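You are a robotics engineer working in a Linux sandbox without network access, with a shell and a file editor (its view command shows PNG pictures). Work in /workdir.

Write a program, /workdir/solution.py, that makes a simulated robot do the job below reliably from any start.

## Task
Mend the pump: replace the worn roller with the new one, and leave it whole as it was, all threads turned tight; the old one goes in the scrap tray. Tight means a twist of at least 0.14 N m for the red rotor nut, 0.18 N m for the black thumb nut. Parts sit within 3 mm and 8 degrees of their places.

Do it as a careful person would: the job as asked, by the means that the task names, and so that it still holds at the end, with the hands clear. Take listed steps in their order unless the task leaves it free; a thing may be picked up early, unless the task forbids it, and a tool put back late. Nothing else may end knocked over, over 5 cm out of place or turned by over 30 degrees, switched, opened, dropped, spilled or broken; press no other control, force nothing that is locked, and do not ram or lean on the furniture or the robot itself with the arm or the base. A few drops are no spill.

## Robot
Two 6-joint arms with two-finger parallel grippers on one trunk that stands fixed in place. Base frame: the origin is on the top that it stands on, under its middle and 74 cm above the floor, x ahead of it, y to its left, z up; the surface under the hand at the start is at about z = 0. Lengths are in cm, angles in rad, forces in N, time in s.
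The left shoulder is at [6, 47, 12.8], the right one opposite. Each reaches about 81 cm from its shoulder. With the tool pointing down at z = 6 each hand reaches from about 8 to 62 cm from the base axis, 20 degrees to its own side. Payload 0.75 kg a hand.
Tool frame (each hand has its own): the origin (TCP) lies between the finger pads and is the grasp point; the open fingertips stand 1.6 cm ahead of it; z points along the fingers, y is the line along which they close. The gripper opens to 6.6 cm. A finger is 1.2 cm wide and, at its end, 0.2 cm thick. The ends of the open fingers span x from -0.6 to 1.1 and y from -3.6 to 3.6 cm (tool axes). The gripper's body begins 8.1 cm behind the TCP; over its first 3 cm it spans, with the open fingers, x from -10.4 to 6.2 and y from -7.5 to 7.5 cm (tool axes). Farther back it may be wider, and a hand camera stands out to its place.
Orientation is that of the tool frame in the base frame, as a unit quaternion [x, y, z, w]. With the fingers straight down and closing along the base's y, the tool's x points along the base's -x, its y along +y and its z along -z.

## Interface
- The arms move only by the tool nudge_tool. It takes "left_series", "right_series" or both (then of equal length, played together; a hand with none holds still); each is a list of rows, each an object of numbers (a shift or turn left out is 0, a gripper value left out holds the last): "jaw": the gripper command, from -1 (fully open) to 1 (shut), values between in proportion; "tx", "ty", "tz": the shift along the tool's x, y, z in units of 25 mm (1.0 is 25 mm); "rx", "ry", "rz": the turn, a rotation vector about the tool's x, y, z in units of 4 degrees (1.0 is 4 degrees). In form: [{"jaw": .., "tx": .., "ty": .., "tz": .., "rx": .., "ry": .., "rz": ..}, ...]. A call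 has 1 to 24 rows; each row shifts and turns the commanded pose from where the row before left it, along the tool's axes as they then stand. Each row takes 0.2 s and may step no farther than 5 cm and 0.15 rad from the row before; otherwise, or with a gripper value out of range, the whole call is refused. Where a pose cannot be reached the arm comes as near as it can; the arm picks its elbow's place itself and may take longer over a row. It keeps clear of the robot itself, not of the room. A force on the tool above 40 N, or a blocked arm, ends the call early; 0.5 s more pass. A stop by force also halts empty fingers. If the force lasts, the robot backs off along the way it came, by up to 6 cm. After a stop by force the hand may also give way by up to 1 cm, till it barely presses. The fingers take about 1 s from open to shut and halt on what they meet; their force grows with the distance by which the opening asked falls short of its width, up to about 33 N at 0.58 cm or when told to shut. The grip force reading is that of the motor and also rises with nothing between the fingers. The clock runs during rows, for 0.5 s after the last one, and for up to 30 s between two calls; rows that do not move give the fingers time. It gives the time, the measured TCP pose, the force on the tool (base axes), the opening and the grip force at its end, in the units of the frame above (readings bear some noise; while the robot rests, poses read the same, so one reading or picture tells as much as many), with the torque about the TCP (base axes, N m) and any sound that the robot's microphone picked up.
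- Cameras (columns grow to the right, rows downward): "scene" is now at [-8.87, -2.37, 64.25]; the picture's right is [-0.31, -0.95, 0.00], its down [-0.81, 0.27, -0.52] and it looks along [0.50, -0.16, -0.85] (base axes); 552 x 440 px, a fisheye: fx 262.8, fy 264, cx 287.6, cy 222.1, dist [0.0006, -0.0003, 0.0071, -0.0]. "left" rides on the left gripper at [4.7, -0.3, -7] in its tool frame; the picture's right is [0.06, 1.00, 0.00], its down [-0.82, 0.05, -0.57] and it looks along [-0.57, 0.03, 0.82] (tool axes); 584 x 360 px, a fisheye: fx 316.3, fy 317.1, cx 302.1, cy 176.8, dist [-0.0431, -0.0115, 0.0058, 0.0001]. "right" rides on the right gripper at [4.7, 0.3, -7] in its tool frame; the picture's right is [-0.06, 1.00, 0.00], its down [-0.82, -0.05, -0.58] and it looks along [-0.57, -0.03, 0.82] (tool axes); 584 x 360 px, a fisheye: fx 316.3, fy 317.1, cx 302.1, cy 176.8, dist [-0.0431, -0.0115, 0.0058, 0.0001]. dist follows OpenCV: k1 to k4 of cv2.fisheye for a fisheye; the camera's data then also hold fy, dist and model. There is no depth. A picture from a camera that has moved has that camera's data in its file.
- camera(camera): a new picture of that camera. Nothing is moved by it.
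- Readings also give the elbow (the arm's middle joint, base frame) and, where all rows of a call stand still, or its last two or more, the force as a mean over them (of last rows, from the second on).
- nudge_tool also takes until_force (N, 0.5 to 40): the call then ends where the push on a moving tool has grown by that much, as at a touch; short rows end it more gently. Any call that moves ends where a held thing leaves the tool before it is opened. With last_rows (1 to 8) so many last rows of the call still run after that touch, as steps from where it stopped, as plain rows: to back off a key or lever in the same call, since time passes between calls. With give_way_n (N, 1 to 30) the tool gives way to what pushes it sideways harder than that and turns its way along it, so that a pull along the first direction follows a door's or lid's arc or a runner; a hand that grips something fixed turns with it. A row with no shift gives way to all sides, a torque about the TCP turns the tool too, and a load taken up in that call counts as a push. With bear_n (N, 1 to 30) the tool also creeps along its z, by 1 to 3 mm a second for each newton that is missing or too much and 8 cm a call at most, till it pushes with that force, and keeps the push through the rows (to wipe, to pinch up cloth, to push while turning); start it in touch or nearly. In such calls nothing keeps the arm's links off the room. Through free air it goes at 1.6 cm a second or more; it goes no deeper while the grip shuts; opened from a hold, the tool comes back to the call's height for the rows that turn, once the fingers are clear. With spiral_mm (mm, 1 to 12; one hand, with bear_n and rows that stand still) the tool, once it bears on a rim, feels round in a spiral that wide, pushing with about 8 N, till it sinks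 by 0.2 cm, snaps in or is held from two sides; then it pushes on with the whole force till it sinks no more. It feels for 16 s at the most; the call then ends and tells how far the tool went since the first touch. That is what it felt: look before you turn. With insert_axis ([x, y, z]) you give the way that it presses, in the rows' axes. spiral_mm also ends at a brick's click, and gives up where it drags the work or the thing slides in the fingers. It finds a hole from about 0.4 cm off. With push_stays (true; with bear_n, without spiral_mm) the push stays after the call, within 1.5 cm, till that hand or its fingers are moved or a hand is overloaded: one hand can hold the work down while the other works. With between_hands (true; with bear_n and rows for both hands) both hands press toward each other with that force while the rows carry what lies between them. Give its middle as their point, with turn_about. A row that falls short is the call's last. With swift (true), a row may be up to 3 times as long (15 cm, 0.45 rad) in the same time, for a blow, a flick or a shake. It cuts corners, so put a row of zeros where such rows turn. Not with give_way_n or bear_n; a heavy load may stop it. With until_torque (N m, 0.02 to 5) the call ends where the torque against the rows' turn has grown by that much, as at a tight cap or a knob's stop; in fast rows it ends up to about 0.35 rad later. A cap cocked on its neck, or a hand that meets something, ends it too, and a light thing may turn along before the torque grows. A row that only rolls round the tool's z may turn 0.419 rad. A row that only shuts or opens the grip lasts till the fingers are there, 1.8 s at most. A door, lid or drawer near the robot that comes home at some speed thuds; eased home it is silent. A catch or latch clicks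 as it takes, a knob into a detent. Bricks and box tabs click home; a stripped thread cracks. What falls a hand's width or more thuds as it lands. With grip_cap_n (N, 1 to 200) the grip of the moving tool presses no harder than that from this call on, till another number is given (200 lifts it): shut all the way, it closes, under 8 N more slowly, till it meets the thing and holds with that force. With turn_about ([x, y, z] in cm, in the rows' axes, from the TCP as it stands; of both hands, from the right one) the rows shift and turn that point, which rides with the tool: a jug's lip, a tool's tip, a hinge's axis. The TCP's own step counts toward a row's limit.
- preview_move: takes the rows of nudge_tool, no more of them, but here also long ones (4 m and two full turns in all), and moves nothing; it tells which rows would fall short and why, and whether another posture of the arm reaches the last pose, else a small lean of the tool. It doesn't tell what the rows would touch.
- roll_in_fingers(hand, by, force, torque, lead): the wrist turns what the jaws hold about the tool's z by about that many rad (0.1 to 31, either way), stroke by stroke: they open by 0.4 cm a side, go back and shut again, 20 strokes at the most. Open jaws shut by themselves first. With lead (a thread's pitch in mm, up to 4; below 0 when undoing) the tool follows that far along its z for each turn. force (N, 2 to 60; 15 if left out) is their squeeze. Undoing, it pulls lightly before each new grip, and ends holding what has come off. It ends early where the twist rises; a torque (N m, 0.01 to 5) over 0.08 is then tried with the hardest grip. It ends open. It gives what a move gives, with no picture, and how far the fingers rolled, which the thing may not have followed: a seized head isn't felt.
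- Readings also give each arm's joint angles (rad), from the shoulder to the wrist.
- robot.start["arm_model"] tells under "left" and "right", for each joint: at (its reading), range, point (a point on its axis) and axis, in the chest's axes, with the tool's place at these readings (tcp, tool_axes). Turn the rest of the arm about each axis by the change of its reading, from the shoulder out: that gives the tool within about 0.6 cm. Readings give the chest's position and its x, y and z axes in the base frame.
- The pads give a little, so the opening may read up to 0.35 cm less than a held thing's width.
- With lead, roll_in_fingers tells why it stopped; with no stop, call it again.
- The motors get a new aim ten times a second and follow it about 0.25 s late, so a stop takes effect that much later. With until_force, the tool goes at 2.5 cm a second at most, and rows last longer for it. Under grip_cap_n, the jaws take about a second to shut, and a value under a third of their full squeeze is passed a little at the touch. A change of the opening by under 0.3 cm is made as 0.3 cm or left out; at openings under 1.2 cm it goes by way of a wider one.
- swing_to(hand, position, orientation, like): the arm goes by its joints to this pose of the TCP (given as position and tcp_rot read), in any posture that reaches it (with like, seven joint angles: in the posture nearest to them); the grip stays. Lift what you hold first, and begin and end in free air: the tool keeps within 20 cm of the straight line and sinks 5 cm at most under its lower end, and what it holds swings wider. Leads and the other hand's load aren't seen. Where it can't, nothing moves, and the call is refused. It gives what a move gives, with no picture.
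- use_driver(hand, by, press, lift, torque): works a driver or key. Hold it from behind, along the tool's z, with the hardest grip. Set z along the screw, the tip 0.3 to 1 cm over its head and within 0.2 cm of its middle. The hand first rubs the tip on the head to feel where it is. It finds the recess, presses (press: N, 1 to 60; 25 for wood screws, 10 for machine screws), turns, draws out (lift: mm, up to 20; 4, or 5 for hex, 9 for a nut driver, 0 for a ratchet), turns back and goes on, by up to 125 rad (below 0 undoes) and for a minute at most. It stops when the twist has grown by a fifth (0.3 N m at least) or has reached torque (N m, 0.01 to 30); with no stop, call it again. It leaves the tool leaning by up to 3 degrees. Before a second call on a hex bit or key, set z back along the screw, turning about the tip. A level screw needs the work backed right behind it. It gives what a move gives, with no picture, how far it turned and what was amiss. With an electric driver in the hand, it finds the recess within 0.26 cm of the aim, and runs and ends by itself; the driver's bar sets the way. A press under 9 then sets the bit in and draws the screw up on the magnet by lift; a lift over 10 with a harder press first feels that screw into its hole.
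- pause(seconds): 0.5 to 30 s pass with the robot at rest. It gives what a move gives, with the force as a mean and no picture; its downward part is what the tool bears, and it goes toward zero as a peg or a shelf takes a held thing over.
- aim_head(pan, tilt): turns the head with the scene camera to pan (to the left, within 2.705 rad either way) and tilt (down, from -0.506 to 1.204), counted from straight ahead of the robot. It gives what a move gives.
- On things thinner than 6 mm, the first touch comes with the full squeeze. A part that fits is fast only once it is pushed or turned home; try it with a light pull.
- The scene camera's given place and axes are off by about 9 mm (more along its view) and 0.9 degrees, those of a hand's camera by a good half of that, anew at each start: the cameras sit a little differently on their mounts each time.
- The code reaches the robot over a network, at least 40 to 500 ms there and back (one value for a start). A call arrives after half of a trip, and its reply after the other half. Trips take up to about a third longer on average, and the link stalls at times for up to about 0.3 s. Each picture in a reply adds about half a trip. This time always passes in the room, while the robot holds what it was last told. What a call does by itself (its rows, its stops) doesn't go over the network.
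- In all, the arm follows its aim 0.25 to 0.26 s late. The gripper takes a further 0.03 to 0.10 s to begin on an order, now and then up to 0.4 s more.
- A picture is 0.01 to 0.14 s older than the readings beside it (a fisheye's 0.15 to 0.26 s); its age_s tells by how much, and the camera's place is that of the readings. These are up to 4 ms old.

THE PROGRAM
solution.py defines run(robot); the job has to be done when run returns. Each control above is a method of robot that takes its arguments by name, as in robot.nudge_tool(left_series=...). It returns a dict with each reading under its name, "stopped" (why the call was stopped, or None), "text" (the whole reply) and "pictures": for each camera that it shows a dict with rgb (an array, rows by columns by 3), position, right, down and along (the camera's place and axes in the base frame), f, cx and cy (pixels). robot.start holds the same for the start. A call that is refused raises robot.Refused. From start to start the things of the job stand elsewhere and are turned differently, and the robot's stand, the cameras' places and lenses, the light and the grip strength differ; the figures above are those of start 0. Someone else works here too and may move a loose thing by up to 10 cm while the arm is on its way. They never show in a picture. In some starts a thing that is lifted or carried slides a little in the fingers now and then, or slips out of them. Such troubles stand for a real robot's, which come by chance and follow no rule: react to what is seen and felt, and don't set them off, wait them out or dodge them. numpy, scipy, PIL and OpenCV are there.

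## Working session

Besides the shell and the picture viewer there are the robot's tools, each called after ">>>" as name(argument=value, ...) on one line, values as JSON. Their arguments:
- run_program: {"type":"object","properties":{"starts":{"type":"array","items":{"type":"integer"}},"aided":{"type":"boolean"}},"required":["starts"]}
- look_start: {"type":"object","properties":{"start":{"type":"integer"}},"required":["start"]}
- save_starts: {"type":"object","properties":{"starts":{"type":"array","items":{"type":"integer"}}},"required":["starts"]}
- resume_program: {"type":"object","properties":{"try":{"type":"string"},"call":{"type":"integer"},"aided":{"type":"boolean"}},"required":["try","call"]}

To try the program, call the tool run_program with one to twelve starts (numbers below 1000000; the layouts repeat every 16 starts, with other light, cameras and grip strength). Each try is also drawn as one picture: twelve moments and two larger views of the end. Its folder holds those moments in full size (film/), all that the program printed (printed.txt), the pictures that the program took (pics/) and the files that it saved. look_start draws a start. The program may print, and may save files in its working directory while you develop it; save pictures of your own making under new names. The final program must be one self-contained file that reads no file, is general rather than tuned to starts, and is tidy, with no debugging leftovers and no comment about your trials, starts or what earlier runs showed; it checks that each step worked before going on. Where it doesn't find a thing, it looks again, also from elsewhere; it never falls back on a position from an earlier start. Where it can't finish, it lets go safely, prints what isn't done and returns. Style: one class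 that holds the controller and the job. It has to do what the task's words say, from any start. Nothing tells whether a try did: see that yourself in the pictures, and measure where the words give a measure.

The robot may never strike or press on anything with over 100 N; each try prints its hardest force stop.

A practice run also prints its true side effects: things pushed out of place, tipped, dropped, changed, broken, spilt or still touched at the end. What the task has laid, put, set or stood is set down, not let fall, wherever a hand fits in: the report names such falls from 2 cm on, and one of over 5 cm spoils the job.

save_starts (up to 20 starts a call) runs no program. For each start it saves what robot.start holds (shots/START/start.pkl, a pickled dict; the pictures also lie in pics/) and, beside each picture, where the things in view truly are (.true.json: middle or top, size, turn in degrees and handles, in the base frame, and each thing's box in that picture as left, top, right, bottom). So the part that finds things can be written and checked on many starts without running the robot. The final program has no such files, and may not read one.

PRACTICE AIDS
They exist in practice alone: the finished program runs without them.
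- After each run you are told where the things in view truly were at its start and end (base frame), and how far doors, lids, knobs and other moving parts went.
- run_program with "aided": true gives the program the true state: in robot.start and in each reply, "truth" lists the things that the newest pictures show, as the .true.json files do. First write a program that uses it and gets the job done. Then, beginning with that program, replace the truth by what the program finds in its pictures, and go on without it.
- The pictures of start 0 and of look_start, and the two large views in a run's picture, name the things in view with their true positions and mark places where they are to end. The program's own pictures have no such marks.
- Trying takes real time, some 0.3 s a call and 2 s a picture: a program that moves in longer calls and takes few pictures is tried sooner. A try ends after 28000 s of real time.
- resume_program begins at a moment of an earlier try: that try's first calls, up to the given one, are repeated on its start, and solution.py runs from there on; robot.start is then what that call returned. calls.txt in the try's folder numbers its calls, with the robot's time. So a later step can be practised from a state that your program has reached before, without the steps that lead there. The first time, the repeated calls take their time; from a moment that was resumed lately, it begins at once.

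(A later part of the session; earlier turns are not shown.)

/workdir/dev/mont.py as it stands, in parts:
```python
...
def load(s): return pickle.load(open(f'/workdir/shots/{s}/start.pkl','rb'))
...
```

View /workdir/view/scene0.png

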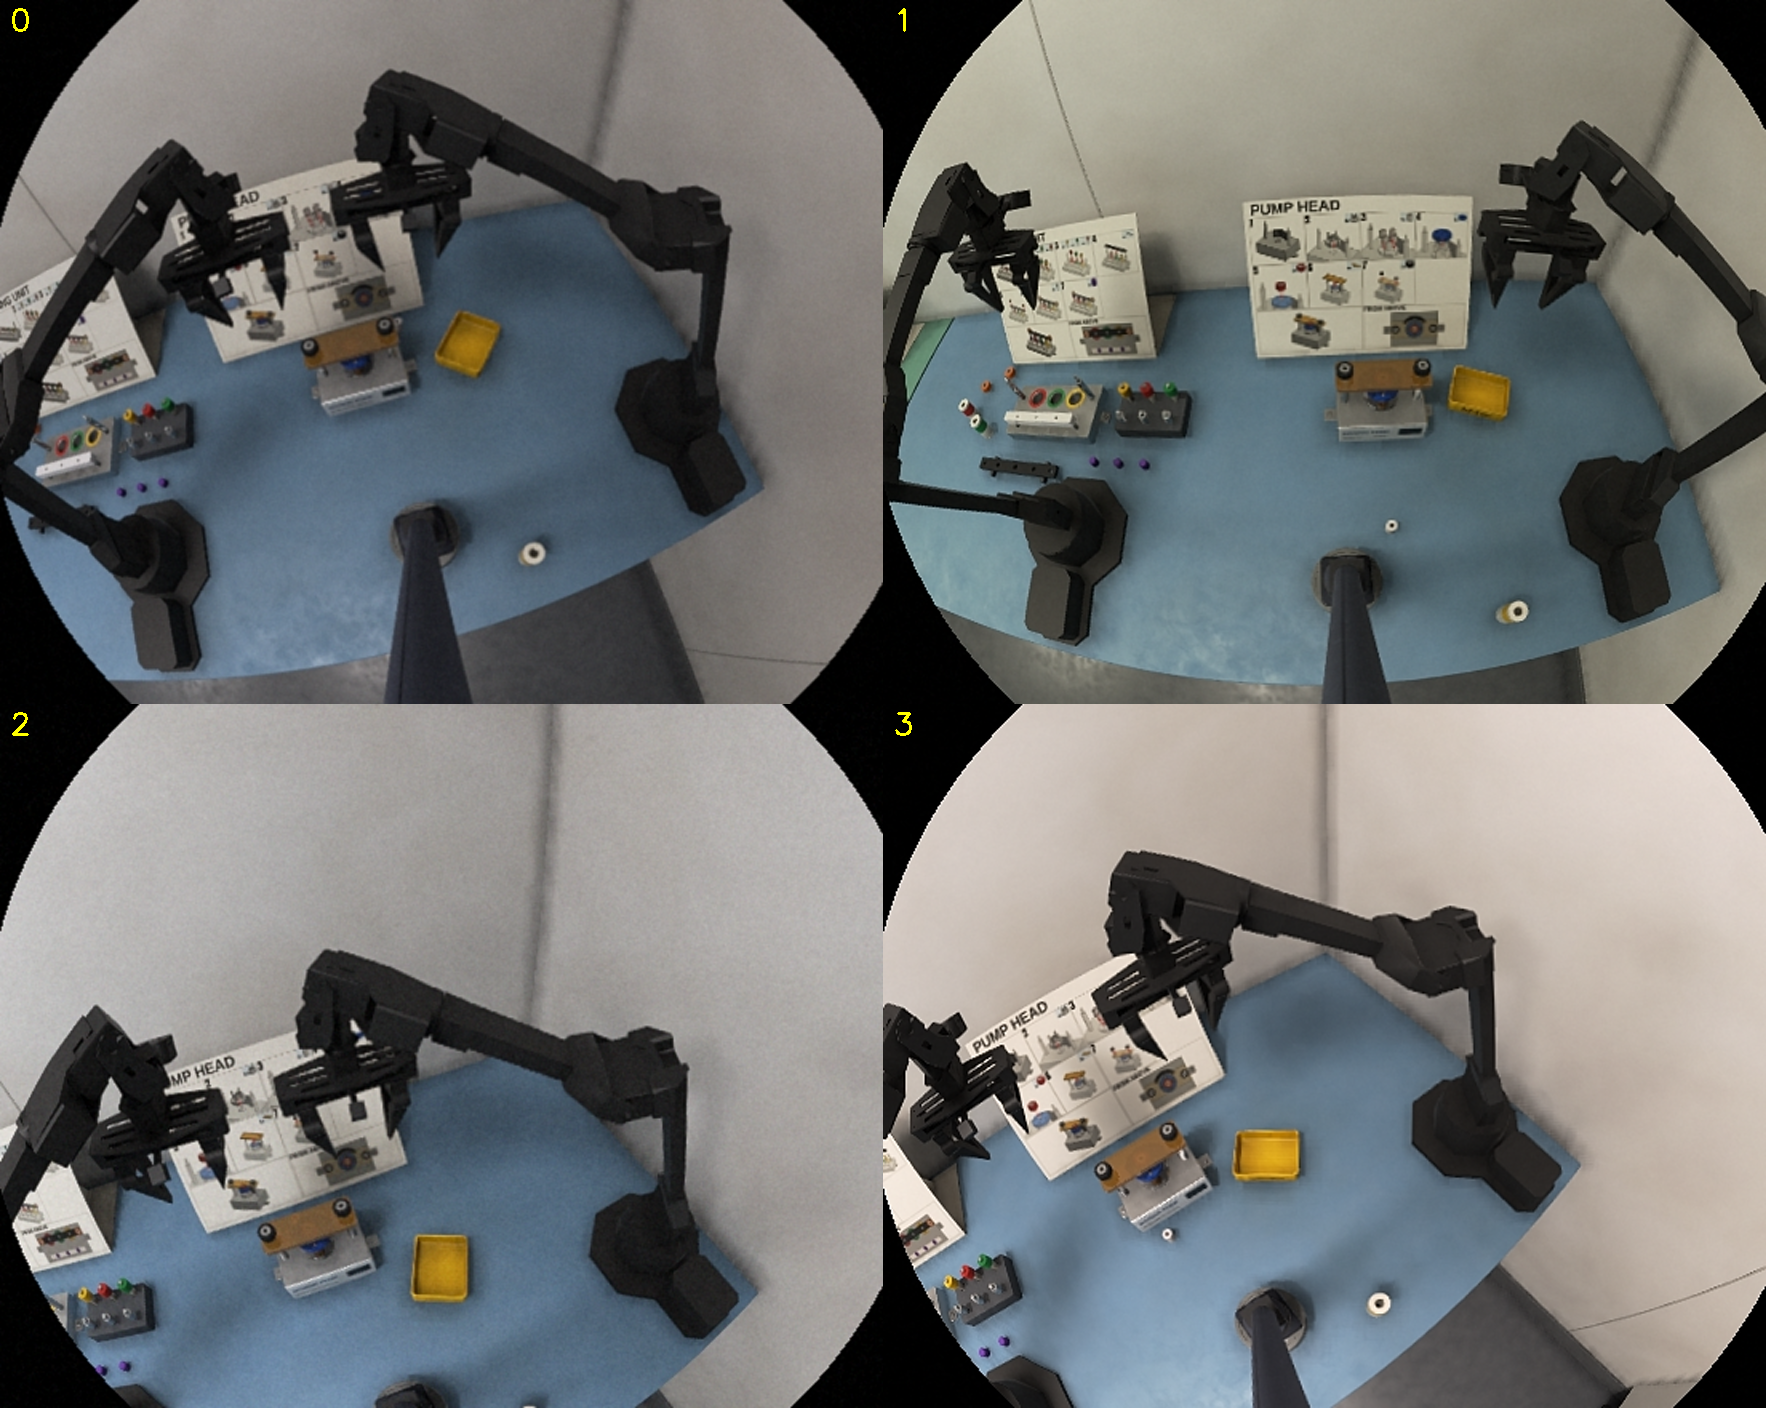

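View /workdir/view/scene1.png

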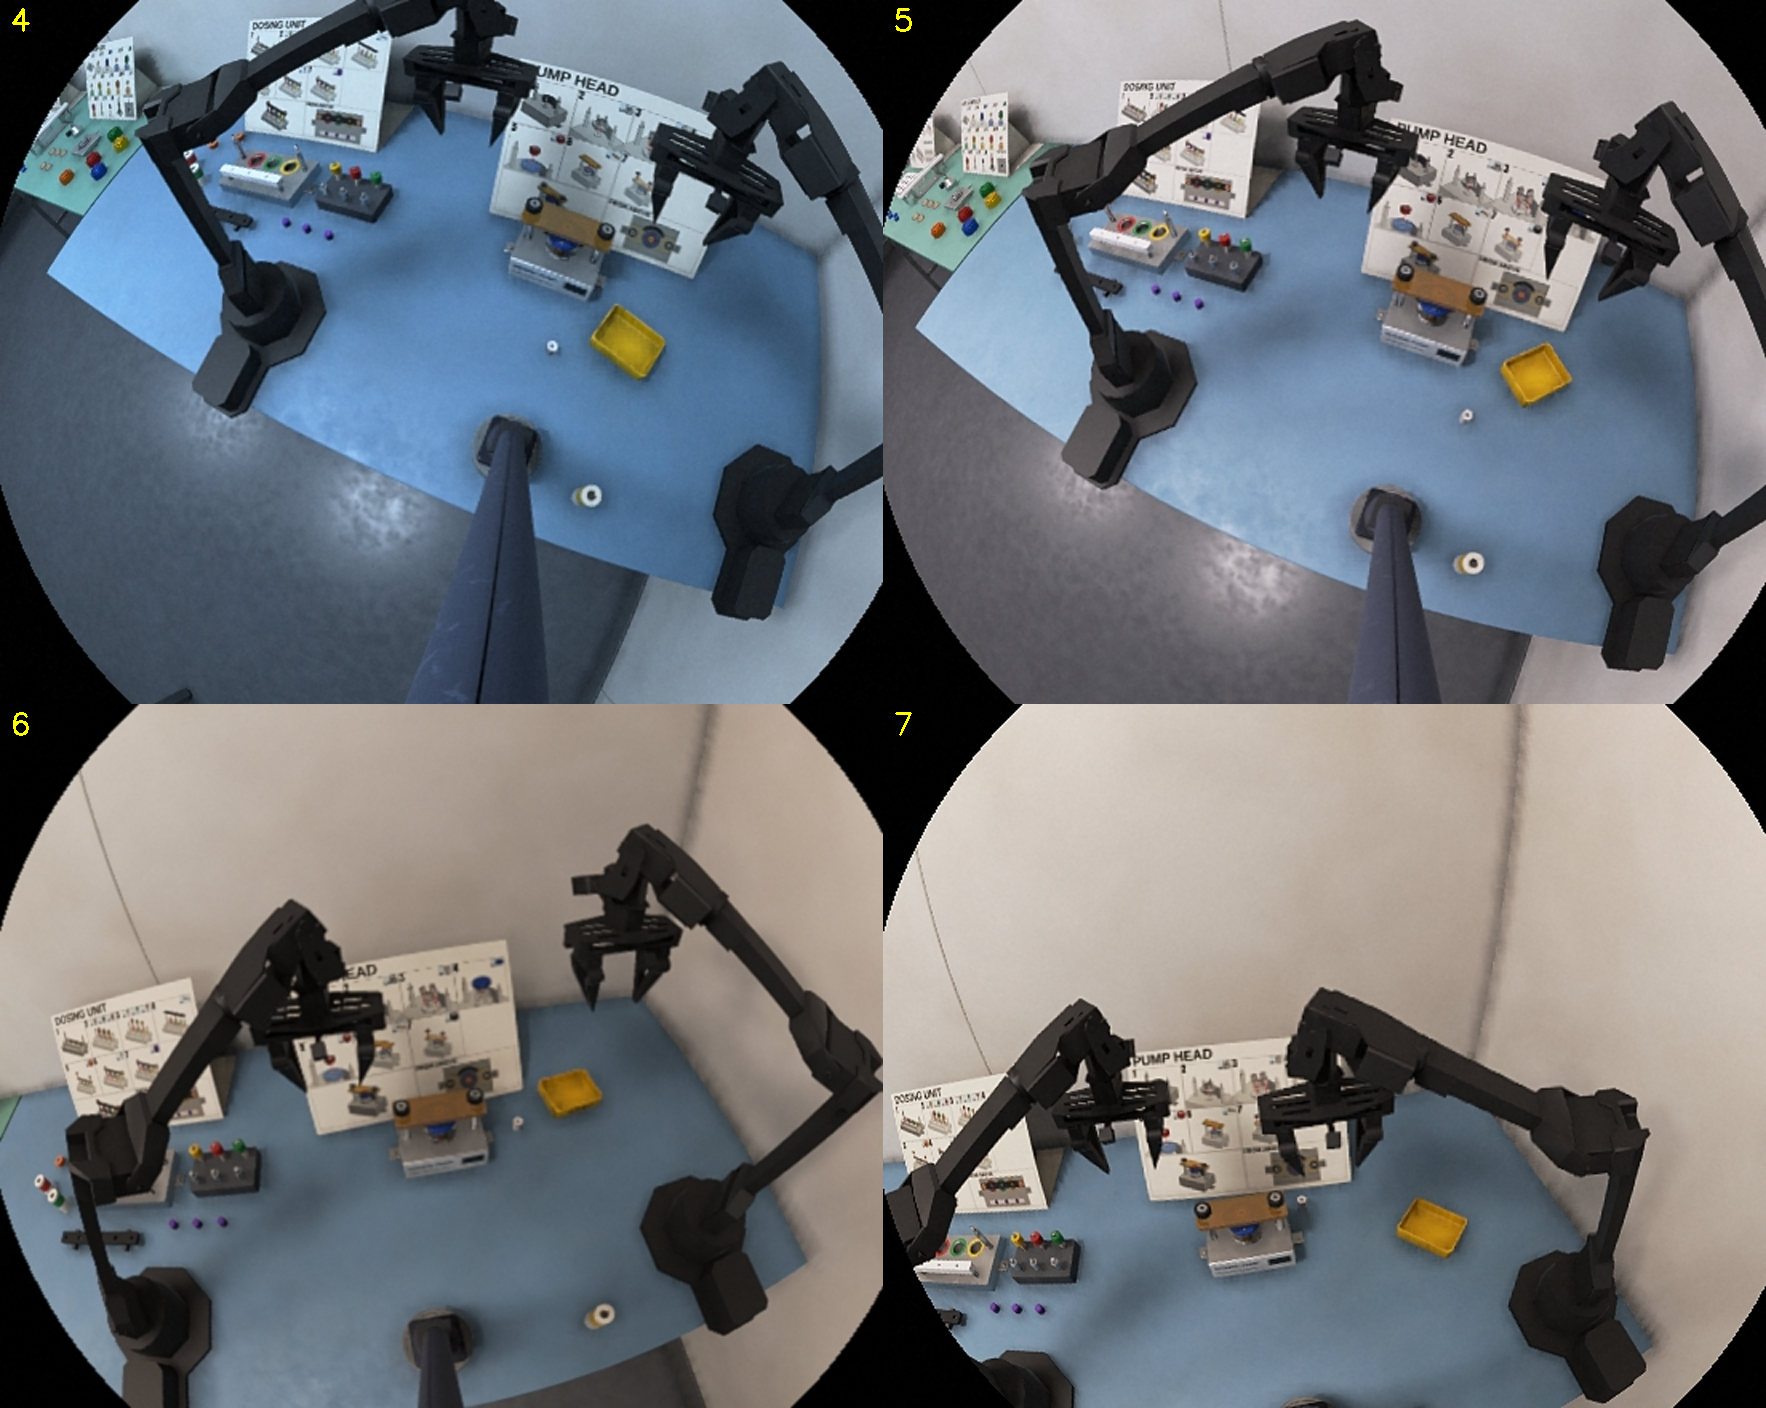

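View /workdir/view/scene3.png

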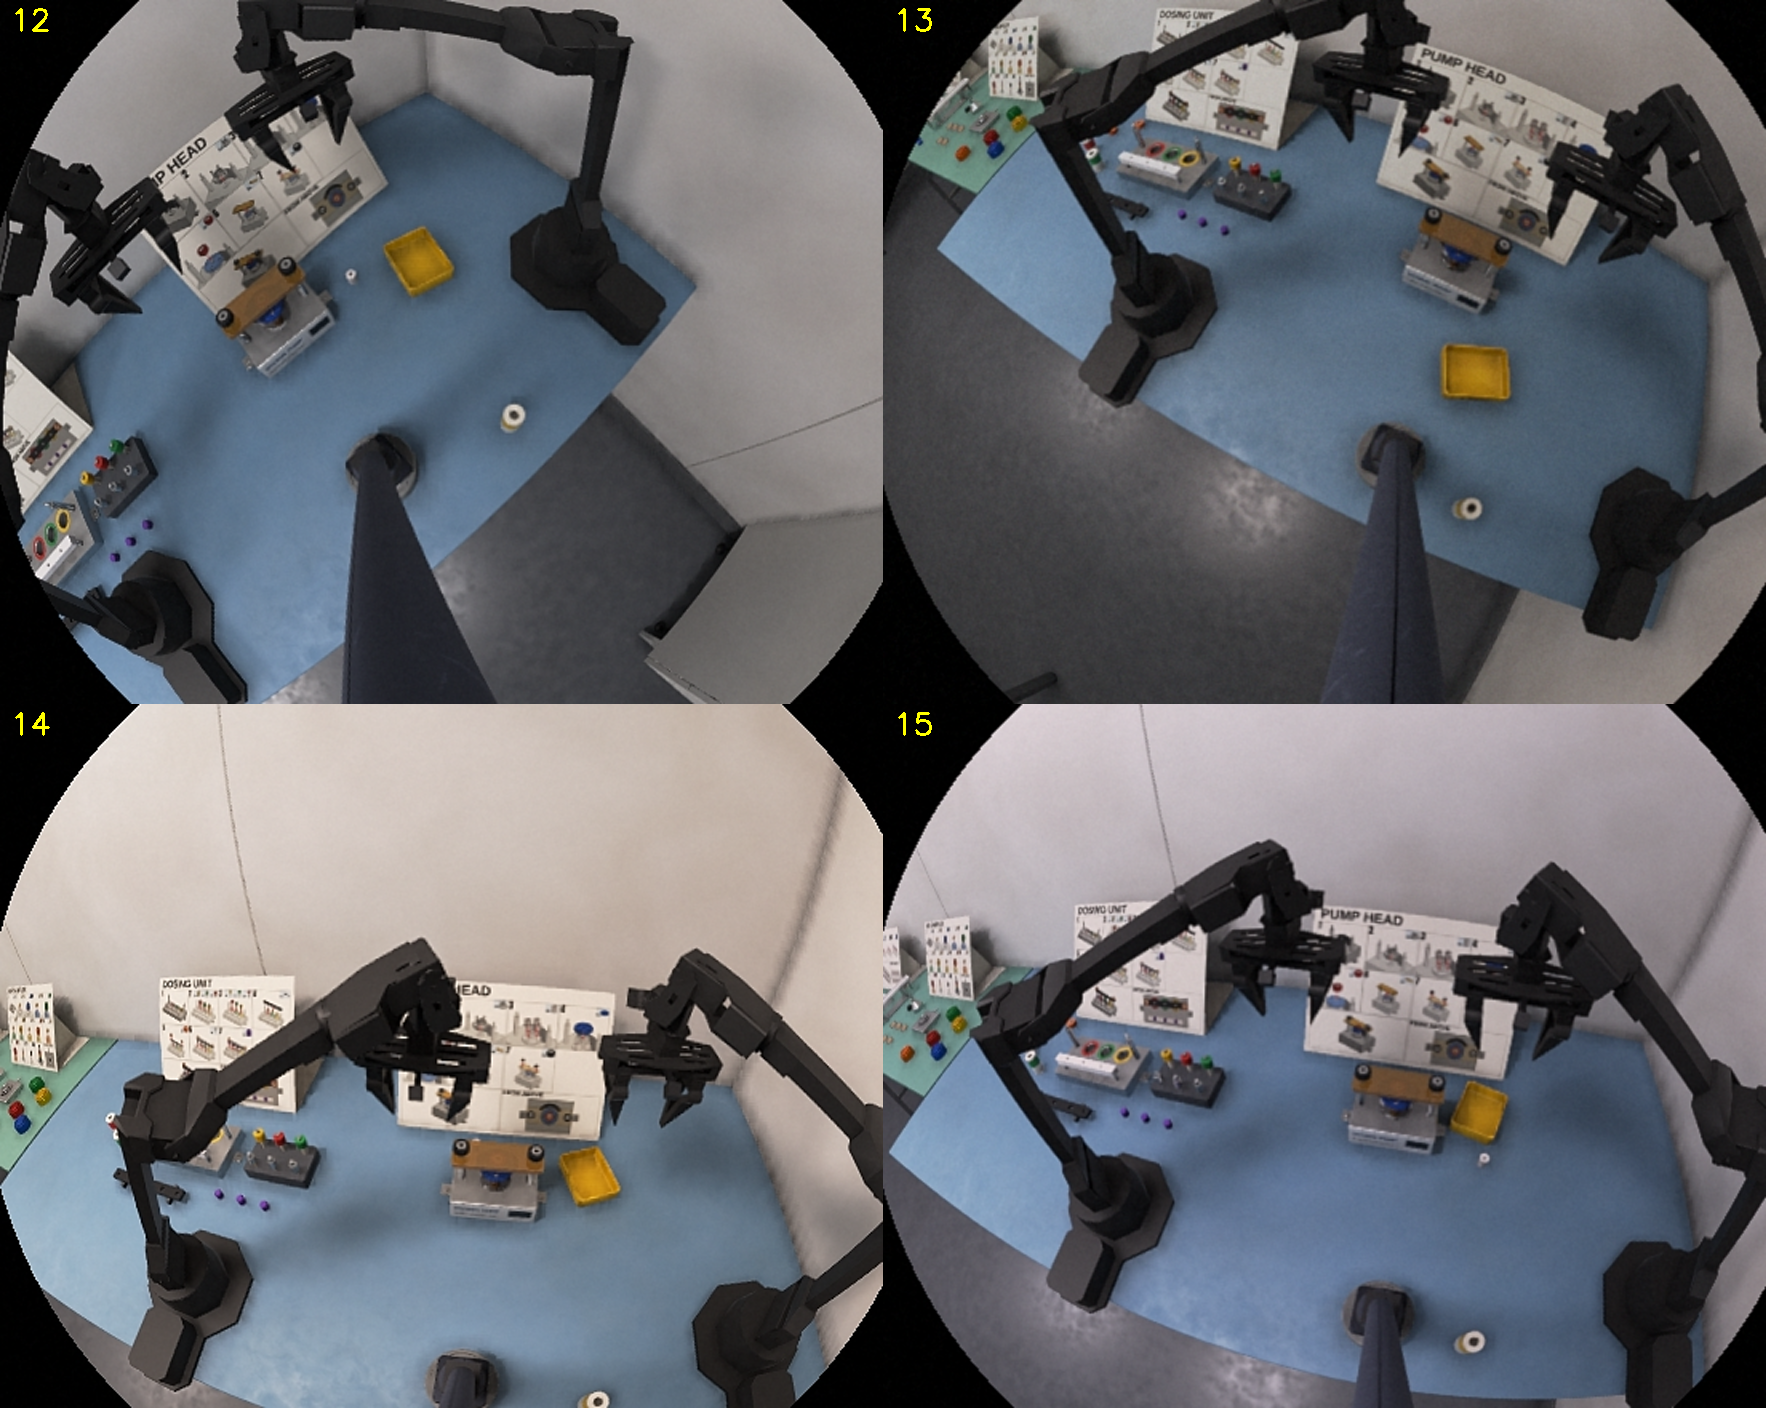

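```bash
cd /workdir; python3 - <<'E'
import pickle, numpy as np
np.set_printoptions(precision=3,suppress=True,linewidth=200)
for s in range(16):
    d=pickle.load(open(f'shots/{s}/start.pkl','rb'))
    print(s,d['left_position'],d['right_position'],d['right_tcp_rot'],d['head pan, tilt'],d['chest position'],d['arm_model']['right']['point'][1],d['arm_model']['left']['point'][1], d['pictures']['right']['f'], d['pictures']['right']['rgb'].shape, d['pictures']['scene']['position'])
E
```

```text
0 [26.45, 12.09, 28.87] [28.0, -7.66, 28.86] [-0.001, 1.0, -0.006, -0.004] [-0.321, 1.021] [0.0, -0.01, 12.8] [6.0, -47.0, 0.0] [6.0, 47.0, 0.0] 316.3 (360, 584, 3) [-8.87 -2.37 64.25]
1 [30.0, 46.99, 32.6] [27.1, -22.89, 31.84] [-0.001, 1.0, -0.003, -0.003] [-0.035, 0.911] [-0.0, 0.01, 12.8] [6.0, -47.0, 0.0] [6.0, 47.0, 0.0] 316.3 (360, 584, 3) [-7.73 -0.3  65.12]
2 [26.24, 12.52, 31.78] [27.89, -7.92, 28.89] [-0.002, 1.0, -0.005, -0.003] [-0.452, 0.689] [-0.0, -0.01, 12.8] [6.0, -47.0, 0.0] [6.0, 47.0, 0.0] 316.3 (360, 584, 3) [-7.43 -4.16 67.09]
3 [31.03, 17.12, 28.96] [26.92, -10.83, 31.74] [-0.001, 1.0, -0.005, -0.003] [-0.684, 0.899] [-0.01, -0.01, 12.81] [6.0, -47.0, 0.0] [6.0, 47.0, 0.0] 316.3 (360, 584, 3) [-9.52 -5.29 65.22]
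4 [30.31, 18.38, 28.98] [27.11, -10.3, 28.88] [0.0, 1.0, -0.005, -0.003] [0.387, 1.201] [-0.01, -0.0, 12.8] [6.0, -47.0, 0.0] [6.0, 47.0, 0.0] 316.3 (360, 584, 3) [-10.4    2.29  63.02]
5 [31.1, 17.06, 28.93] [26.76, -11.32, 31.31] [-0.001, 1.0, -0.005, -0.003] [0.368, 1.058] [-0.02, 0.01, 12.78] [6.0, -47.0, 0.0] [6.0, 47.0, 0.0] 316.3 (360, 584, 3) [-9.26  2.59 63.96]
6 [28.43, 5.78, 28.8] [29.83, -29.4, 34.93] [-0.001, 1.0, -0.003, -0.003] [-0.202, 0.801] [-0.01, -0.01, 12.81] [6.0, -47.0, 0.0] [6.0, 47.0, 0.0] 316.3 (360, 584, 3) [-7.23 -1.8  66.06]
7 [32.23, 14.75, 28.92] [27.29, -9.85, 28.97] [-0.001, 1.0, -0.005, -0.003] [-0.265, 0.604] [-0.0, 0.01, 12.81] [6.0, -47.0, 0.0] [6.0, 47.0, 0.0] 316.3 (360, 584, 3) [-6.47 -2.6  67.93]
8 [28.71, 4.48, 28.82] [31.24, -16.62, 28.91] [-0.001, 1.0, -0.004, -0.004] [0.326, 1.201] [0.01, -0.02, 12.81] [6.0, -47.0, 0.0] [6.0, 47.0, 0.0] 316.3 (360, 584, 3) [-10.26   1.95  63.03]
9 [27.48, 9.38, 28.87] [30.68, -17.77, 31.67] [0.0, 1.0, -0.004, -0.003] [-0.164, 1.173] [-0.01, -0.01, 12.79] [6.0, -47.0, 0.0] [6.0, 47.0, 0.0] 316.3 (360, 584, 3) [-9.8  -1.03 63.19]
10 [28.62, 4.8, 28.87] [31.12, -16.95, 28.97] [0.0, 1.0, -0.004, -0.003] [0.199, 0.88] [0.0, -0.02, 12.8] [6.0, -47.0, 0.0] [6.0, 47.0, 0.0] 316.3 (360, 584, 3) [-7.69  1.67 65.38]
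11 [27.08, 10.44, 28.89] [32.01, -15.34, 28.95] [-0.001, 1.0, -0.005, -0.003] [-0.195, 1.11] [0.0, 0.0, 12.8] [6.0, -47.0, 0.0] [6.0, 47.0, 0.0] 316.3 (360, 584, 3) [-9.32 -1.32 63.6 ]
12 [28.18, 7.15, 28.87] [30.44, -18.16, 29.03] [0.0, 1.0, -0.003, -0.004] [-0.744, 1.201] [-0.02, -0.01, 12.81] [6.0, -47.0, 0.0] [6.0, 47.0, 0.0] 316.3 (360, 584, 3) [-11.55  -4.1   63.03]
13 [30.36, 18.26, 28.94] [27.43, -9.45, 28.88] [-0.001, 1.0, -0.006, -0.003] [0.464, 1.201] [0.01, 0.0, 12.79] [6.0, -47.0, 0.0] [6.0, 47.0, 0.0] 316.3 (360, 584, 3) [-10.58   2.7   63.03]
14 [27.82, 8.33, 28.91] [29.68, -19.38, 28.99] [-0.001, 1.0, -0.004, -0.003] [0.117, 0.686] [0.0, -0.01, 12.8] [6.0, -47.0, 0.0] [6.0, 47.0, 0.0] 316.3 (360, 584, 3) [-6.52  1.11 67.13]
15 [30.33, 18.34, 28.96] [27.37, -9.53, 31.06] [-0.001, 1.0, -0.004, -0.003] [0.211, 0.846] [-0.0, -0.0, 12.8] [6.0, -47.0, 0.0] [6.0, 47.0, 0.0] 316.3 (360, 584, 3) [-7.51  1.82 65.65]
```

```bash
cd /workdir; python3 - <<'E'
import pickle, numpy as np, cv2
ims=[]
for s,c in [(6,'left'),(8,'left'),(10,'left'),(13,'right')]:
    d=pickle.load(open(f'shots/{s}/start.pkl','rb'))
    im=d['pictures'][c]['rgb'][::-1,::-1,::-1].copy()
    im=cv2.resize(im,None,fx=1.7,fy=1.7,interpolation=cv2.INTER_CUBIC)
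    ims.append(im)
cv2.imwrite('view/a.png',np.vstack([np.hstack(ims[:2]),np.hstack(ims[2:])]))
E
```

```text
(no output)
```

View /workdir/view/a.png

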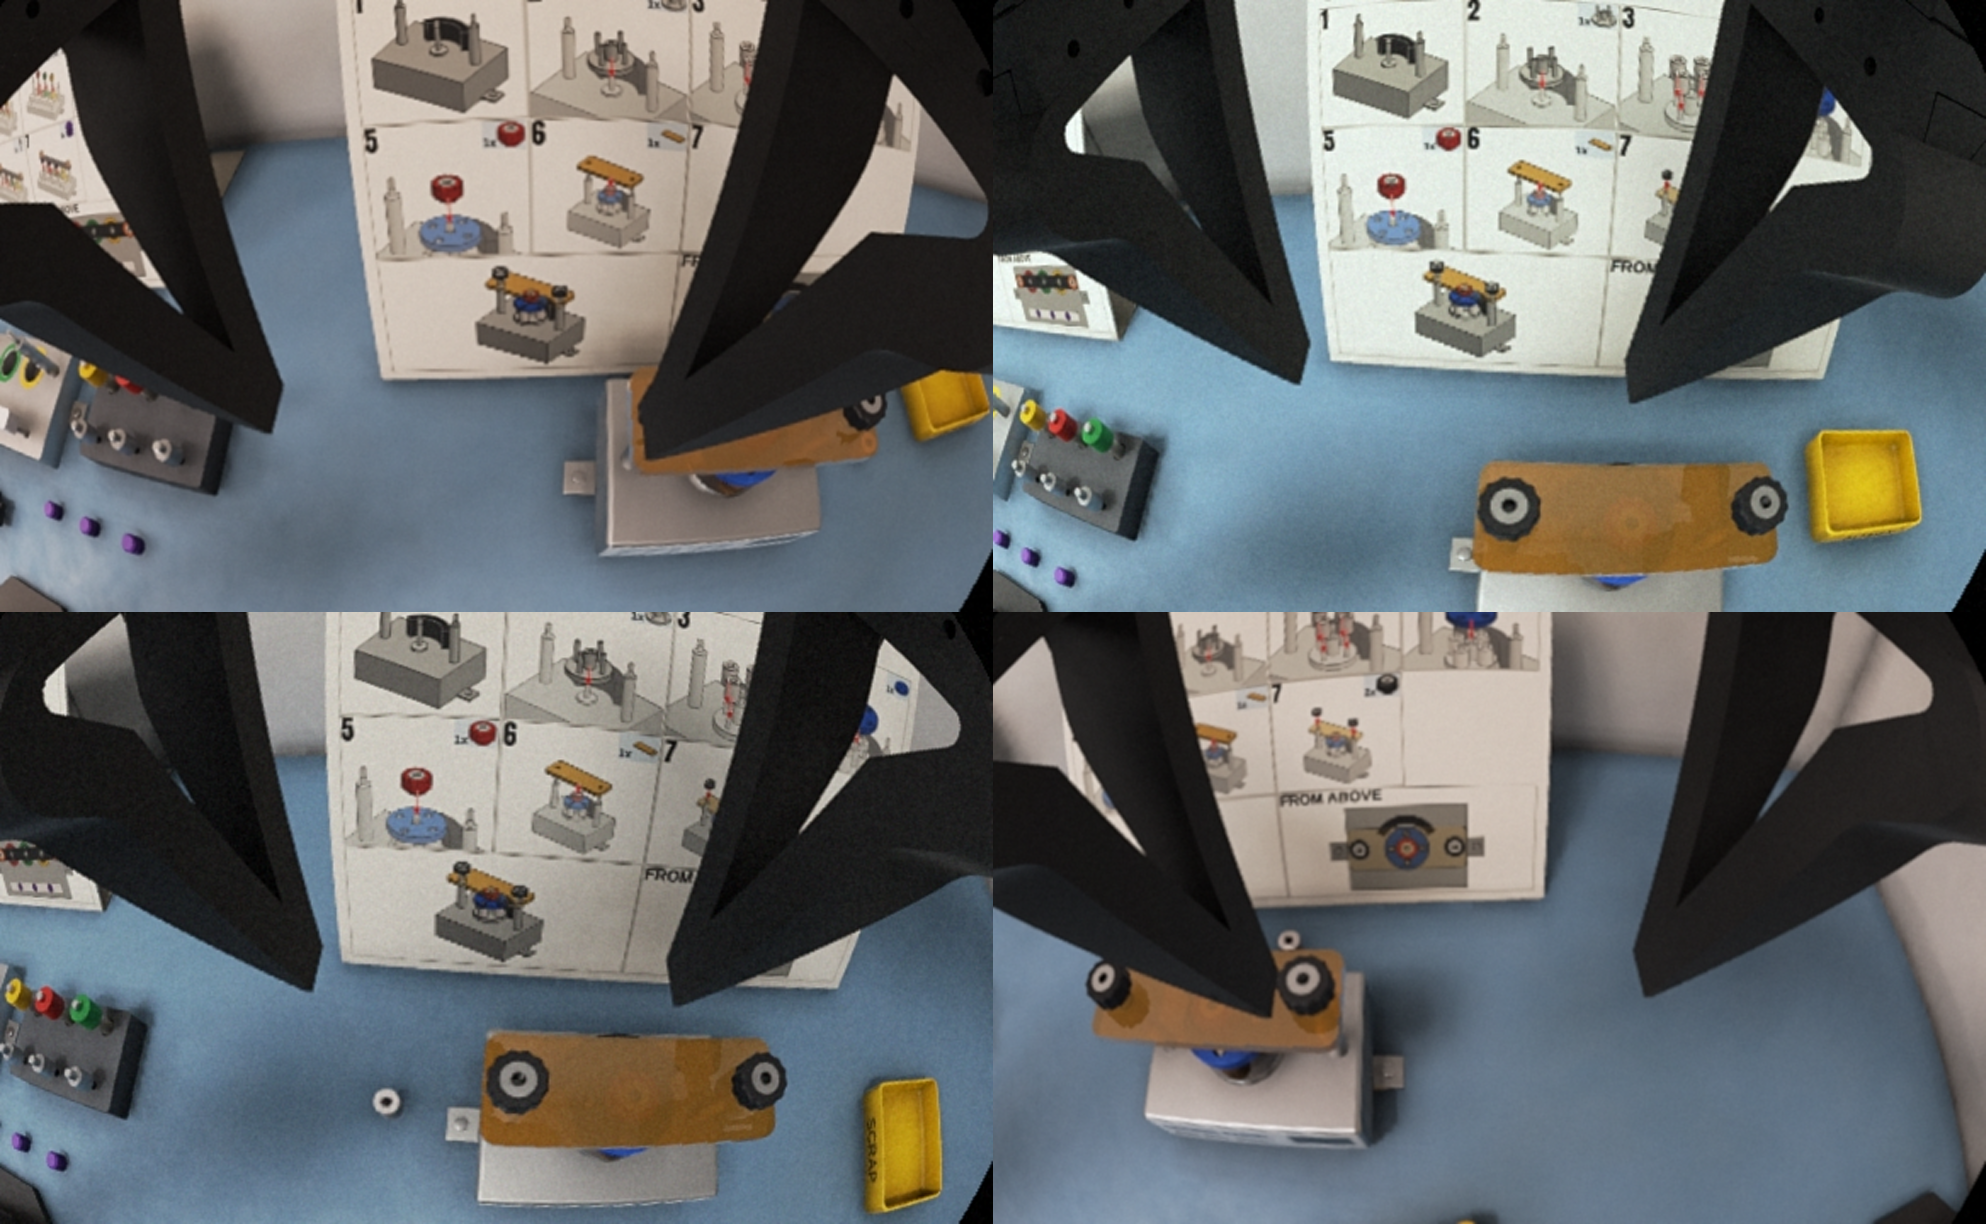

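```bash
cd /workdir; cat > solution.py <<'E'
import numpy as np, pickle, time
from scipy.spatial.transform import Rotation as Ro
np.set_printoptions(precision=3,suppress=True,linewidth=200)
def down(yaw=0,tilt=(0,0,0)):
    return (Ro.from_rotvec(tilt)*Ro.from_euler('z',yaw)*Ro.from_quat([0,1,0,0])).as_matrix()
def rows_to(p0,R0,p1,R1,jaw=None,step=3.0):
    rv=Ro.from_matrix(R0.T@R1).as_rotvec()
    n=int(max(1,np.ceil(np.linalg.norm(p1-p0)/step),np.ceil(np.linalg.norm(rv)/0.14)))
    rows=[];R=R0
    for i in range(n):
        d=R.T@(p1-p0)/n/2.5; r=np.degrees(rv/n)/4
        row=dict(tx=d[0],ty=d[1],tz=d[2],rx=r[0],ry=r[1],rz=r[2])
        if jaw is not None: row['jaw']=jaw
        rows.append({k:float(v) for k,v in row.items()}); R=R@Ro.from_rotvec(rv/n).as_matrix()
    return rows
def run(robot):
    log=[]
    s=robot.start
    print([k for k in s], dir(robot))
    T={t['name']:t for t in s['truth']} if isinstance(s['truth'],list) else s['truth']
    print(T.keys())
    c=np.array(T['amber pump guard']['centre'])
    cur={h:[np.array(s[h+'_position']),Ro.from_quat(s[h+'_tcp_rot']).as_matrix()] for h in ('left','right')}
    def go(h,p,R,jaw=None,**kw):
        p=np.array(p,float)
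        rows=rows_to(*cur[h],p,R,jaw)
        r=robot.nudge_tool(**{h+'_series':rows},**kw)
        cur[h]=[p,R]
        m=np.array(r[h+'_position']);Rm=Ro.from_quat(r[h+'_tcp_rot']).as_matrix()
        print('t',r['time'],'cmd',p,'err',m-p,'rot',np.degrees(Ro.from_matrix(Rm@R.T).as_rotvec()),'F',r[h+'_ft_force'],r[h+'_gripper_width'],list(r['pictures']),r['stopped'])
        log.append(r)
        return r
    r=go('left',[25,32,30],down());print(r['text'])
    r=go('right',[c[0],c[1],24],down());print(r['text'])
    for i in range(3): go('right',[c[0],c[1],24],down())
    r=robot.camera(camera='right');print(r['text']);log.append(r)
    for i in range(6): go('right',[c[0]+0.1*(i+1),c[1],24],down())
    for i in range(6): go('right',[c[0]+0.6-0.1*(i+1),c[1],24],down())
    go('right',[c[0],c[1],20],down())
    go('right',[c[0],c[1]-6,20],down())
    go('right',[c[0],c[1]-6,17],down())
    go('right',[c[0],c[1]-6,17],down(),jaw=0)
    go('right',[c[0],c[1]-6,17],down(),jaw=1)
    go('right',[c[0],c[1]-6,17],down(),jaw=-1)
    go('right',[c[0]-8,c[1],17],down())
    go('right',[c[0]-8,c[1],11],down(0,(0,-0.3,0)))
    go('right',[c[0]-8,c[1],20],down())
    go('right',[c[0],c[1],22],down(1.2))
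    go('right',[c[0],c[1],22],down(0))
    go('right',[c[0],c[1],22],down(-1.2))
    r=robot.preview_move(right_series=[dict(rz=10)]);print(r)
    r=robot.aim_head(pan=0,tilt=1.0);print(r['text']);log.append(r)
    pickle.dump(log,open('log.pkl','wb'))
E
```

```text
(no output)
```

>>> run_program(starts=[0], aided=true)

```text
start 0: the program ran to its end; ended at 42 s after 32 calls; force stops 0; side effects: none; picture: runs/002_start0/film.png
truly, at the start (base frame, cm): steel rotor middle [29.7, 3.0, 7.3], turned -90.0 degrees; roller middle [38.5, -5.6, 1.1], turned 44.0 degrees; blue rotor disc middle [29.7, 3.0, 8.9], turned -90.0 degrees; amber pump guard middle [29.7, 3.0, 11.7], turned -90.0 degrees; black thumb nut middle [29.7, 9.0, 13.0], turned -90.0 degrees; black thumb nut middle [29.7, -3.0, 13.0], turned -90.0 degrees; worn roller middle [27.8, 3.0, 7.3], turned -90.0 degrees; scrap tray top [30.2, -16.6, 0.4], turned -41.0 degrees; scrap tray middle [30.2, -16.6, 1.4], turned -41.0 degrees; leaflet middle [51.5, 9.6, 13.3], turned -90.0 degrees; filling nozzle middle [27.2, 40.2, 3.4], turned 90.0 degrees; green piston middle [32.2, 40.2, 4.0], turned 90.0 degrees; filling nozzle middle [27.2, 45.0, 3.4], turned 90.0 degrees; red piston middle [32.2, 45.0, 4.0], turned 90.0 degrees; grey parts block middle [29.7, 45.0, 1.4], turned -90.0 degrees; purple nozzle cap middle [19.7, 45.0, 0.8], turned 90.0 degrees
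truly, at the end (base frame, cm): steel rotor middle [29.7, 3.0, 7.3], turned -90.0 degrees; roller middle [38.5, -5.6, 1.1], turned 44.0 degrees; blue rotor disc middle [29.7, 3.0, 8.9], turned -90.0 degrees; amber pump guard middle [29.7, 3.0, 11.7], turned -90.0 degrees; black thumb nut middle [29.7, 9.0, 13.0], turned -90.0 degrees; black thumb nut middle [29.7, -3.0, 13.0], turned -90.0 degrees; worn roller middle [27.8, 3.0, 7.3], turned -90.0 degrees; scrap tray top [30.2, -16.6, 0.4], turned -41.0 degrees; filling nozzle middle [27.2, 40.2, 3.4], turned 90.0 degrees; green piston middle [32.2, 40.2, 4.0], turned 90.0 degrees; scrap tray middle [30.2, -16.6, 1.4], turned -41.0 degrees; filling nozzle middle [27.2, 45.0, 3.4], turned 90.0 degrees; red piston middle [32.2, 45.0, 4.0], turned 90.0 degrees; leaflet middle [51.5, 9.6, 13.3], turned -90.0 degrees; filling nozzle middle [27.2, 49.8, 3.4], turned 90.0 degrees; grey parts block middle [29.7, 45.0, 1.4], turned -90.0 degrees
, 'size': [5.4, 5.4, 0.8], 'yaw': -90.0, 'tilt': 0, 'foot_top_z': [8.5, 9.3]}, {'name': 'amber pump guard', 'centre': [29.7, 3.0, 11.7], 'size': [15.0, 5.4, 0.8], 'yaw': -90.0, 'tilt': 0, 'foot_top_z': [11.3, 12.1]}, {'name': 'black thumb nut', 'centre': [29.7, 9.0, 13.0], 'size': [2.8, 2.8, 1.8], 'yaw': -90.0, 'tilt': 0, 'foot_top_z': [12.1, 13.9]}, {'name': 'black thumb nut', 'centre': [29.7, -3.0, 13.0], 'size': [2.8, 2.8, 1.8], 'yaw': -90.0, 'tilt': 0, 'foot_top_z': [12.1, 13.9]}, {'name': 'worn roller', 'centre': [27.8, 3.0, 7.3], 'size': [1.7, 1.7, 2.2], 'yaw': -90.0, 'tilt': 0, 'foot_top_z': [6.2, 8.4]}, {'name': 'scrap tray', 'top': [30.2, -16.6, 0.4], 'size': [10.0, 7.6], 'yaw': -41.0}, {'name': 'filling nozzle', 'centre': [27.2, 40.2, 3.4], 'size': [1.6, 1.6, 5.9], 'yaw': 90.0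, 'tilt': 0, 'foot_top_z': [0.4, 6.3]}, {'name': 'green piston', 'centre': [32.2, 40.2, 4.0], 'size': [2.2, 2.2, 7.1], 'yaw': 90.0, 'tilt': 0, 'foot_top_z': [0.4, 7.5]}, {'name': 'scrap tray', 'centre': [30.2, -16.6, 1.4], 'size': [11.0, 8.5, 2.8], 'yaw': -41.0, 'tilt': 0, 'foot_top_z': [0.0, 2.8]}, {'name': 'filling nozzle', 'centre': [27.2, 45.0, 3.4], 'size': [1.6, 1.6, 5.9], 'yaw': 90.0, 'tilt': 0, 'foot_top_z': [0.4, 6.3]}, {'name': 'red piston', 'centre': [32.2, 45.0, 4.0], 'size': [2.2, 2.2, 7.1], 'yaw': 90.0, 'tilt': 0, 'foot_top_z': [0.4, 7.5]}, {'name': 'leaflet', 'centre': [51.5, 9.6, 13.3], 'size': [42.0, 19.3, 26.5], 'yaw': -90.0, 'tilt': 0, 'foot_top_z': [0.0, 26.5]}, {'name': 'filling nozzle', 'centre': [27.2, 49.8, 3.4], 'size': [1.6, 1.6, 5.9], 'yaw': 90.0, 'tilt': 0, 'foot_top_z': [0.4, 6.3]}, {'name': 'grey parts block', 'centre': [29.7, 45.0, 1.4], 'size': [14.0, 8.4, 2.8], 'yaw': -90.0, 'tilt': 0, 'foot_top_z': [0.0, 2.8]}], 'pictures': {}}
time: 41.9
left_position: [24.92, 32.0, 29.84]
left_tcp_rot: [-0.002, 1.0, -0.003, -0.001]
left_ft_force: [0.2, -1.1, -0.3]
left_torque: [-0.01, -0.01, 0.01]
left_gripper_width: 6.6
left_grasp_force: 0.2
left_joint angles: [0.665, -0.363, 0.0, 1.703, 0.005, 1.799, 0.67]
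left_elbow: [2.0, 50.2, 43.01]
right_position: [28.68, -2.52, 24.6]
right_tcp_rot: [0.563, 0.827, -0.003, 0.001]
right_ft_force: [-0.4, -0.5, 2.0]
right_torque: [-0.13, 0.04, -0.01]
right_gripper_width: 6.6
right_grasp_force: 0.1
right_joint angles: [1.1, 0.602, 0.0, 0.614, 0.0, 1.93, 2.295]
right_elbow: [15.89, -27.5, 34.21]
chest position: [0.0, -0.01, 12.8]
chest axes: [[1.0, 0.0, 0.0], [0.0, 1.0, 0.0], [0.0, 0.0, 1.0]]
head pan, tilt: [0.0, 0.998]
```

```bash
cd /workdir; ls runs/002_start0 runs/002_start0/pics | head -40; cat runs/002_start0/calls.txt | head -8 | cut -c1-300; grep -v "^left_\|^right_\|^chest" runs/002_start0/printed.txt | cut -c1-420
```

```text
runs/002_start0:
calls.txt
film
film.png
log.pkl
pics
printed.txt
solution.py

runs/002_start0/pics:
000_left.json
000_left.png
000_right.json
000_right.png
000_scene.json
000_scene.png
007_right.json
007_right.png
1 2.1 s nudge_tool
2 3.6 s nudge_tool
3 4.5 s nudge_tool
4 5.5 s nudge_tool
5 6.5 s nudge_tool
6 6.8 s camera
7 8.0 s nudge_tool
8 9.0 s nudge_tool
['stopped', 'text', 'time', 'left_position', 'left_tcp_rot', 'left_ft_force', 'left_torque', 'left_gripper_width', 'left_grasp_force', 'left_joint angles', 'left_elbow', 'right_position', 'right_tcp_rot', 'right_ft_force', 'right_torque', 'right_gripper_width', 'right_grasp_force', 'right_joint angles', 'right_elbow', 'chest position', 'chest axes', 'head pan, tilt', 'truth', 'pictures', 'arm_model'] ['Refused', '__c
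dict_keys(['steel rotor', 'roller', 'blue rotor disc', 'amber pump guard', 'black thumb nut', 'worn roller', 'scrap tray', 'leaflet', 'filling nozzle', 'green piston', 'red piston', 'grey parts block', 'purple nozzle cap'])
t 2.1 cmd [25. 32. 30.] err [ 0.12 -0.32 -0.15] rot [-0.344 -0.115  0.115] F [3.2, -3.3, 3.9] 6.6 [] None
time: 2.1
left joints allow a turn about the tool's z of: [3.665, -2.269]
head pan, tilt: [-0.321, 1.021]
t 3.6 cmd [29.7  3.  24. ] err [-0.83 -5.43  2.84] rot [0. 0. 0.] F [-1.5, -4.1, -0.3] 6.6 [] None
time: 3.6
right hand out of reach, approached as far as the arm can: row 3 (row 3: joint 5 at its end (1 is at the shoulder); short by 2.9 cm and 0.0 rad)
right joints allow a turn about the tool's z of: [1.92, -4.014]
head pan, tilt: [-0.321, 1.021]
t 4.5 cmd [29.7  3.  24. ] err [-0.83 -5.42  2.84] rot [0. 0. 0.] F [-1.9, -3.7, -0.2] 6.6 [] None
t 5.5 cmd [29.7  3.  24. ] err [-0.84 -5.41  2.85] rot [0. 0. 0.] F [-1.7, -2.2, 0.6] 6.6 [] None
t 6.5 cmd [29.7  3.  24. ] err [-0.84 -5.4   2.85] rot [0. 0. 0.] F [-0.8, -3.4, -0.8] 6.6 [] None
taken
t 8.0 cmd [29.8  3.  24. ] err [-0.92 -5.34  2.88] rot [ 0.229 -0.115  0.   ] F [-1.7, -1.9, 0.9] 6.6 [] None
t 9.0 cmd [29.9  3.  24. ] err [-1.01 -5.34  2.89] rot [ 0.229 -0.115  0.   ] F [-1.5, -2.2, 1.3] 6.6 [] None
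t 10.1 cmd [30.  3. 24.] err [-1.01 -5.4   2.88] rot [ 0.229 -0.115 -0.115] F [-1.3, -2.1, 0.3] 6.6 [] None
t 11.1 cmd [30.1  3.  24. ] err [-1.   -5.37  2.79] rot [ 0.229 -0.115  0.   ] F [-1.6, -2.3, 0.3] 6.6 [] None
t 12.1 cmd [30.2  3.  24. ] err [-1.05 -5.44  2.81] rot [ 0.229 -0.115  0.   ] F [-1.0, -2.1, 0.2] 6.6 [] None
t 13.1 cmd [30.3  3.  24. ] err [-1.14 -5.44  2.82] rot [ 0.229 -0.115  0.   ] F [-0.8, -2.0, 0.4] 6.6 [] None
t 14.1 cmd [30.2  3.  24. ] err [-1.03 -5.45  2.82] rot [ 0.229 -0.115  0.   ] F [-0.1, -1.4, 1.2] 6.6 [] None
t 15.1 cmd [30.1  3.  24. ] err [-0.92 -5.44  2.58] rot [-0.229  0.115  0.   ] F [0.2, 0.4, 1.3] 6.6 [] None
t 16.4 cmd [30.  3. 24.] err [-0.68 -5.13  0.92] rot [-1.719  0.917  0.   ] F [5.4, 11.2, 3.2] 6.6 [] None
t 17.4 cmd [29.9  3.  24. ] err [-0.66 -5.16  0.86] rot [-1.833  0.917  0.   ] F [5.2, 10.5, 3.7] 6.6 [] None
t 18.4 cmd [29.8  3.  24. ] err [-0.65 -5.18  0.89] rot [-1.948  0.917  0.   ] F [1.0, 0.6, -3.8] 6.6 [] None
t 19.4 cmd [29.7  3.  24. ] err [-0.61 -5.16  0.91] rot [-1.833  0.917  0.   ] F [8.1, 14.7, 5.7] 6.6 [] None
t 20.6 cmd [29.7  3.  20. ] err [-0.69 -5.27  1.01] rot [-1.833  0.917  0.   ] F [9.1, 16.2, 5.5] 6.6 [] None
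t 21.9 cmd [29.7 -3.  20. ] err [-0.93 -5.18  1.37] rot [-1.375  0.802 -0.115] F [6.4, 11.2, 3.6] 6.6 [] None
t 22.9 cmd [29.7 -3.  17. ] err [-0.95 -5.31  1.4 ] rot [-1.375  0.802 -0.115] F [5.6, 10.1, 2.5] 6.6 [] None
t 24.3 cmd [29.7 -3.  17. ] err [-0.97 -5.35  1.29] rot [-1.26   0.802 -0.115] F [6.2, 10.6, 2.3] 3.3 [] None
t 25.7 cmd [29.7 -3.  17. ] err [-1.   -5.4   1.33] rot [-1.49   0.917 -0.115] F [5.5, 9.2, 2.2] 0.0 [] None
t 27.5 cmd [29.7 -3.  17. ] err [-0.98 -5.38  1.34] rot [-1.26   0.802 -0.115] F [5.7, 8.8, 2.9] 6.6 [] None
t 29.1 cmd [21.7  3.  17. ] err [-0.78 -5.76  2.56] rot [-0.229  0.     0.229] F [-3.1, -11.1, -5.0] 6.6 [] None
t 30.5 cmd [21.7  3.  11. ] err [-0.98 -5.58  1.27] rot [-1.943  0.75  -0.178] F [1.4, 12.0, 0.1] 6.6 [] None
t 32.0 cmd [21.7  3.  20. ] err [-1.28 -5.72  2.72] rot [-0.115 -0.229  0.115] F [-4.7, -11.5, -5.9] 6.6 [] None
t 34.6 cmd [29.7  3.  22. ] err [-1.2  -5.58  2.67] rot [-0.383  0.154 -0.358] F [-7.6, -14.8, -8.2] 6.6 [] None
t 37.2 cmd [29.7  3.  22. ] err [-1.06 -5.56  2.64] rot [-0.344  0.115  0.344] F [-7.5, -14.3, -7.9] 6.6 [] None
t 39.8 cmd [29.7  3.  22. ] err [-1.03 -5.52  2.64] rot [-0.254  0.035  0.358] F [0.7, 0.2, 2.2] 6.6 [] None
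{'stopped': None, 'text': 'every row is in reach', 'every row is in reach': '', 'truth': [{'name': 'steel rotor', 'centre': [29.7, 3.0, 7.3], 'size': [5.6, 5.6, 3.7], 'yaw': -90.0, 'tilt': 0, 'foot_top_z': [5.4, 9.1]}, {'name': 'roller', 'centre': [38.5, -5.6, 1.1], 'size': [1.7, 1.7, 2.2], 'yaw': 44.0, 'tilt': 0, 'foot_top_z': [0.0, 2.2]}, {'name': 'blue rotor disc', 'centre': [29.7, 3.0, 8.9], 'size': [5.4, 5.4, 0.
time: 41.9
head pan, tilt: [0.0, 0.998]
```

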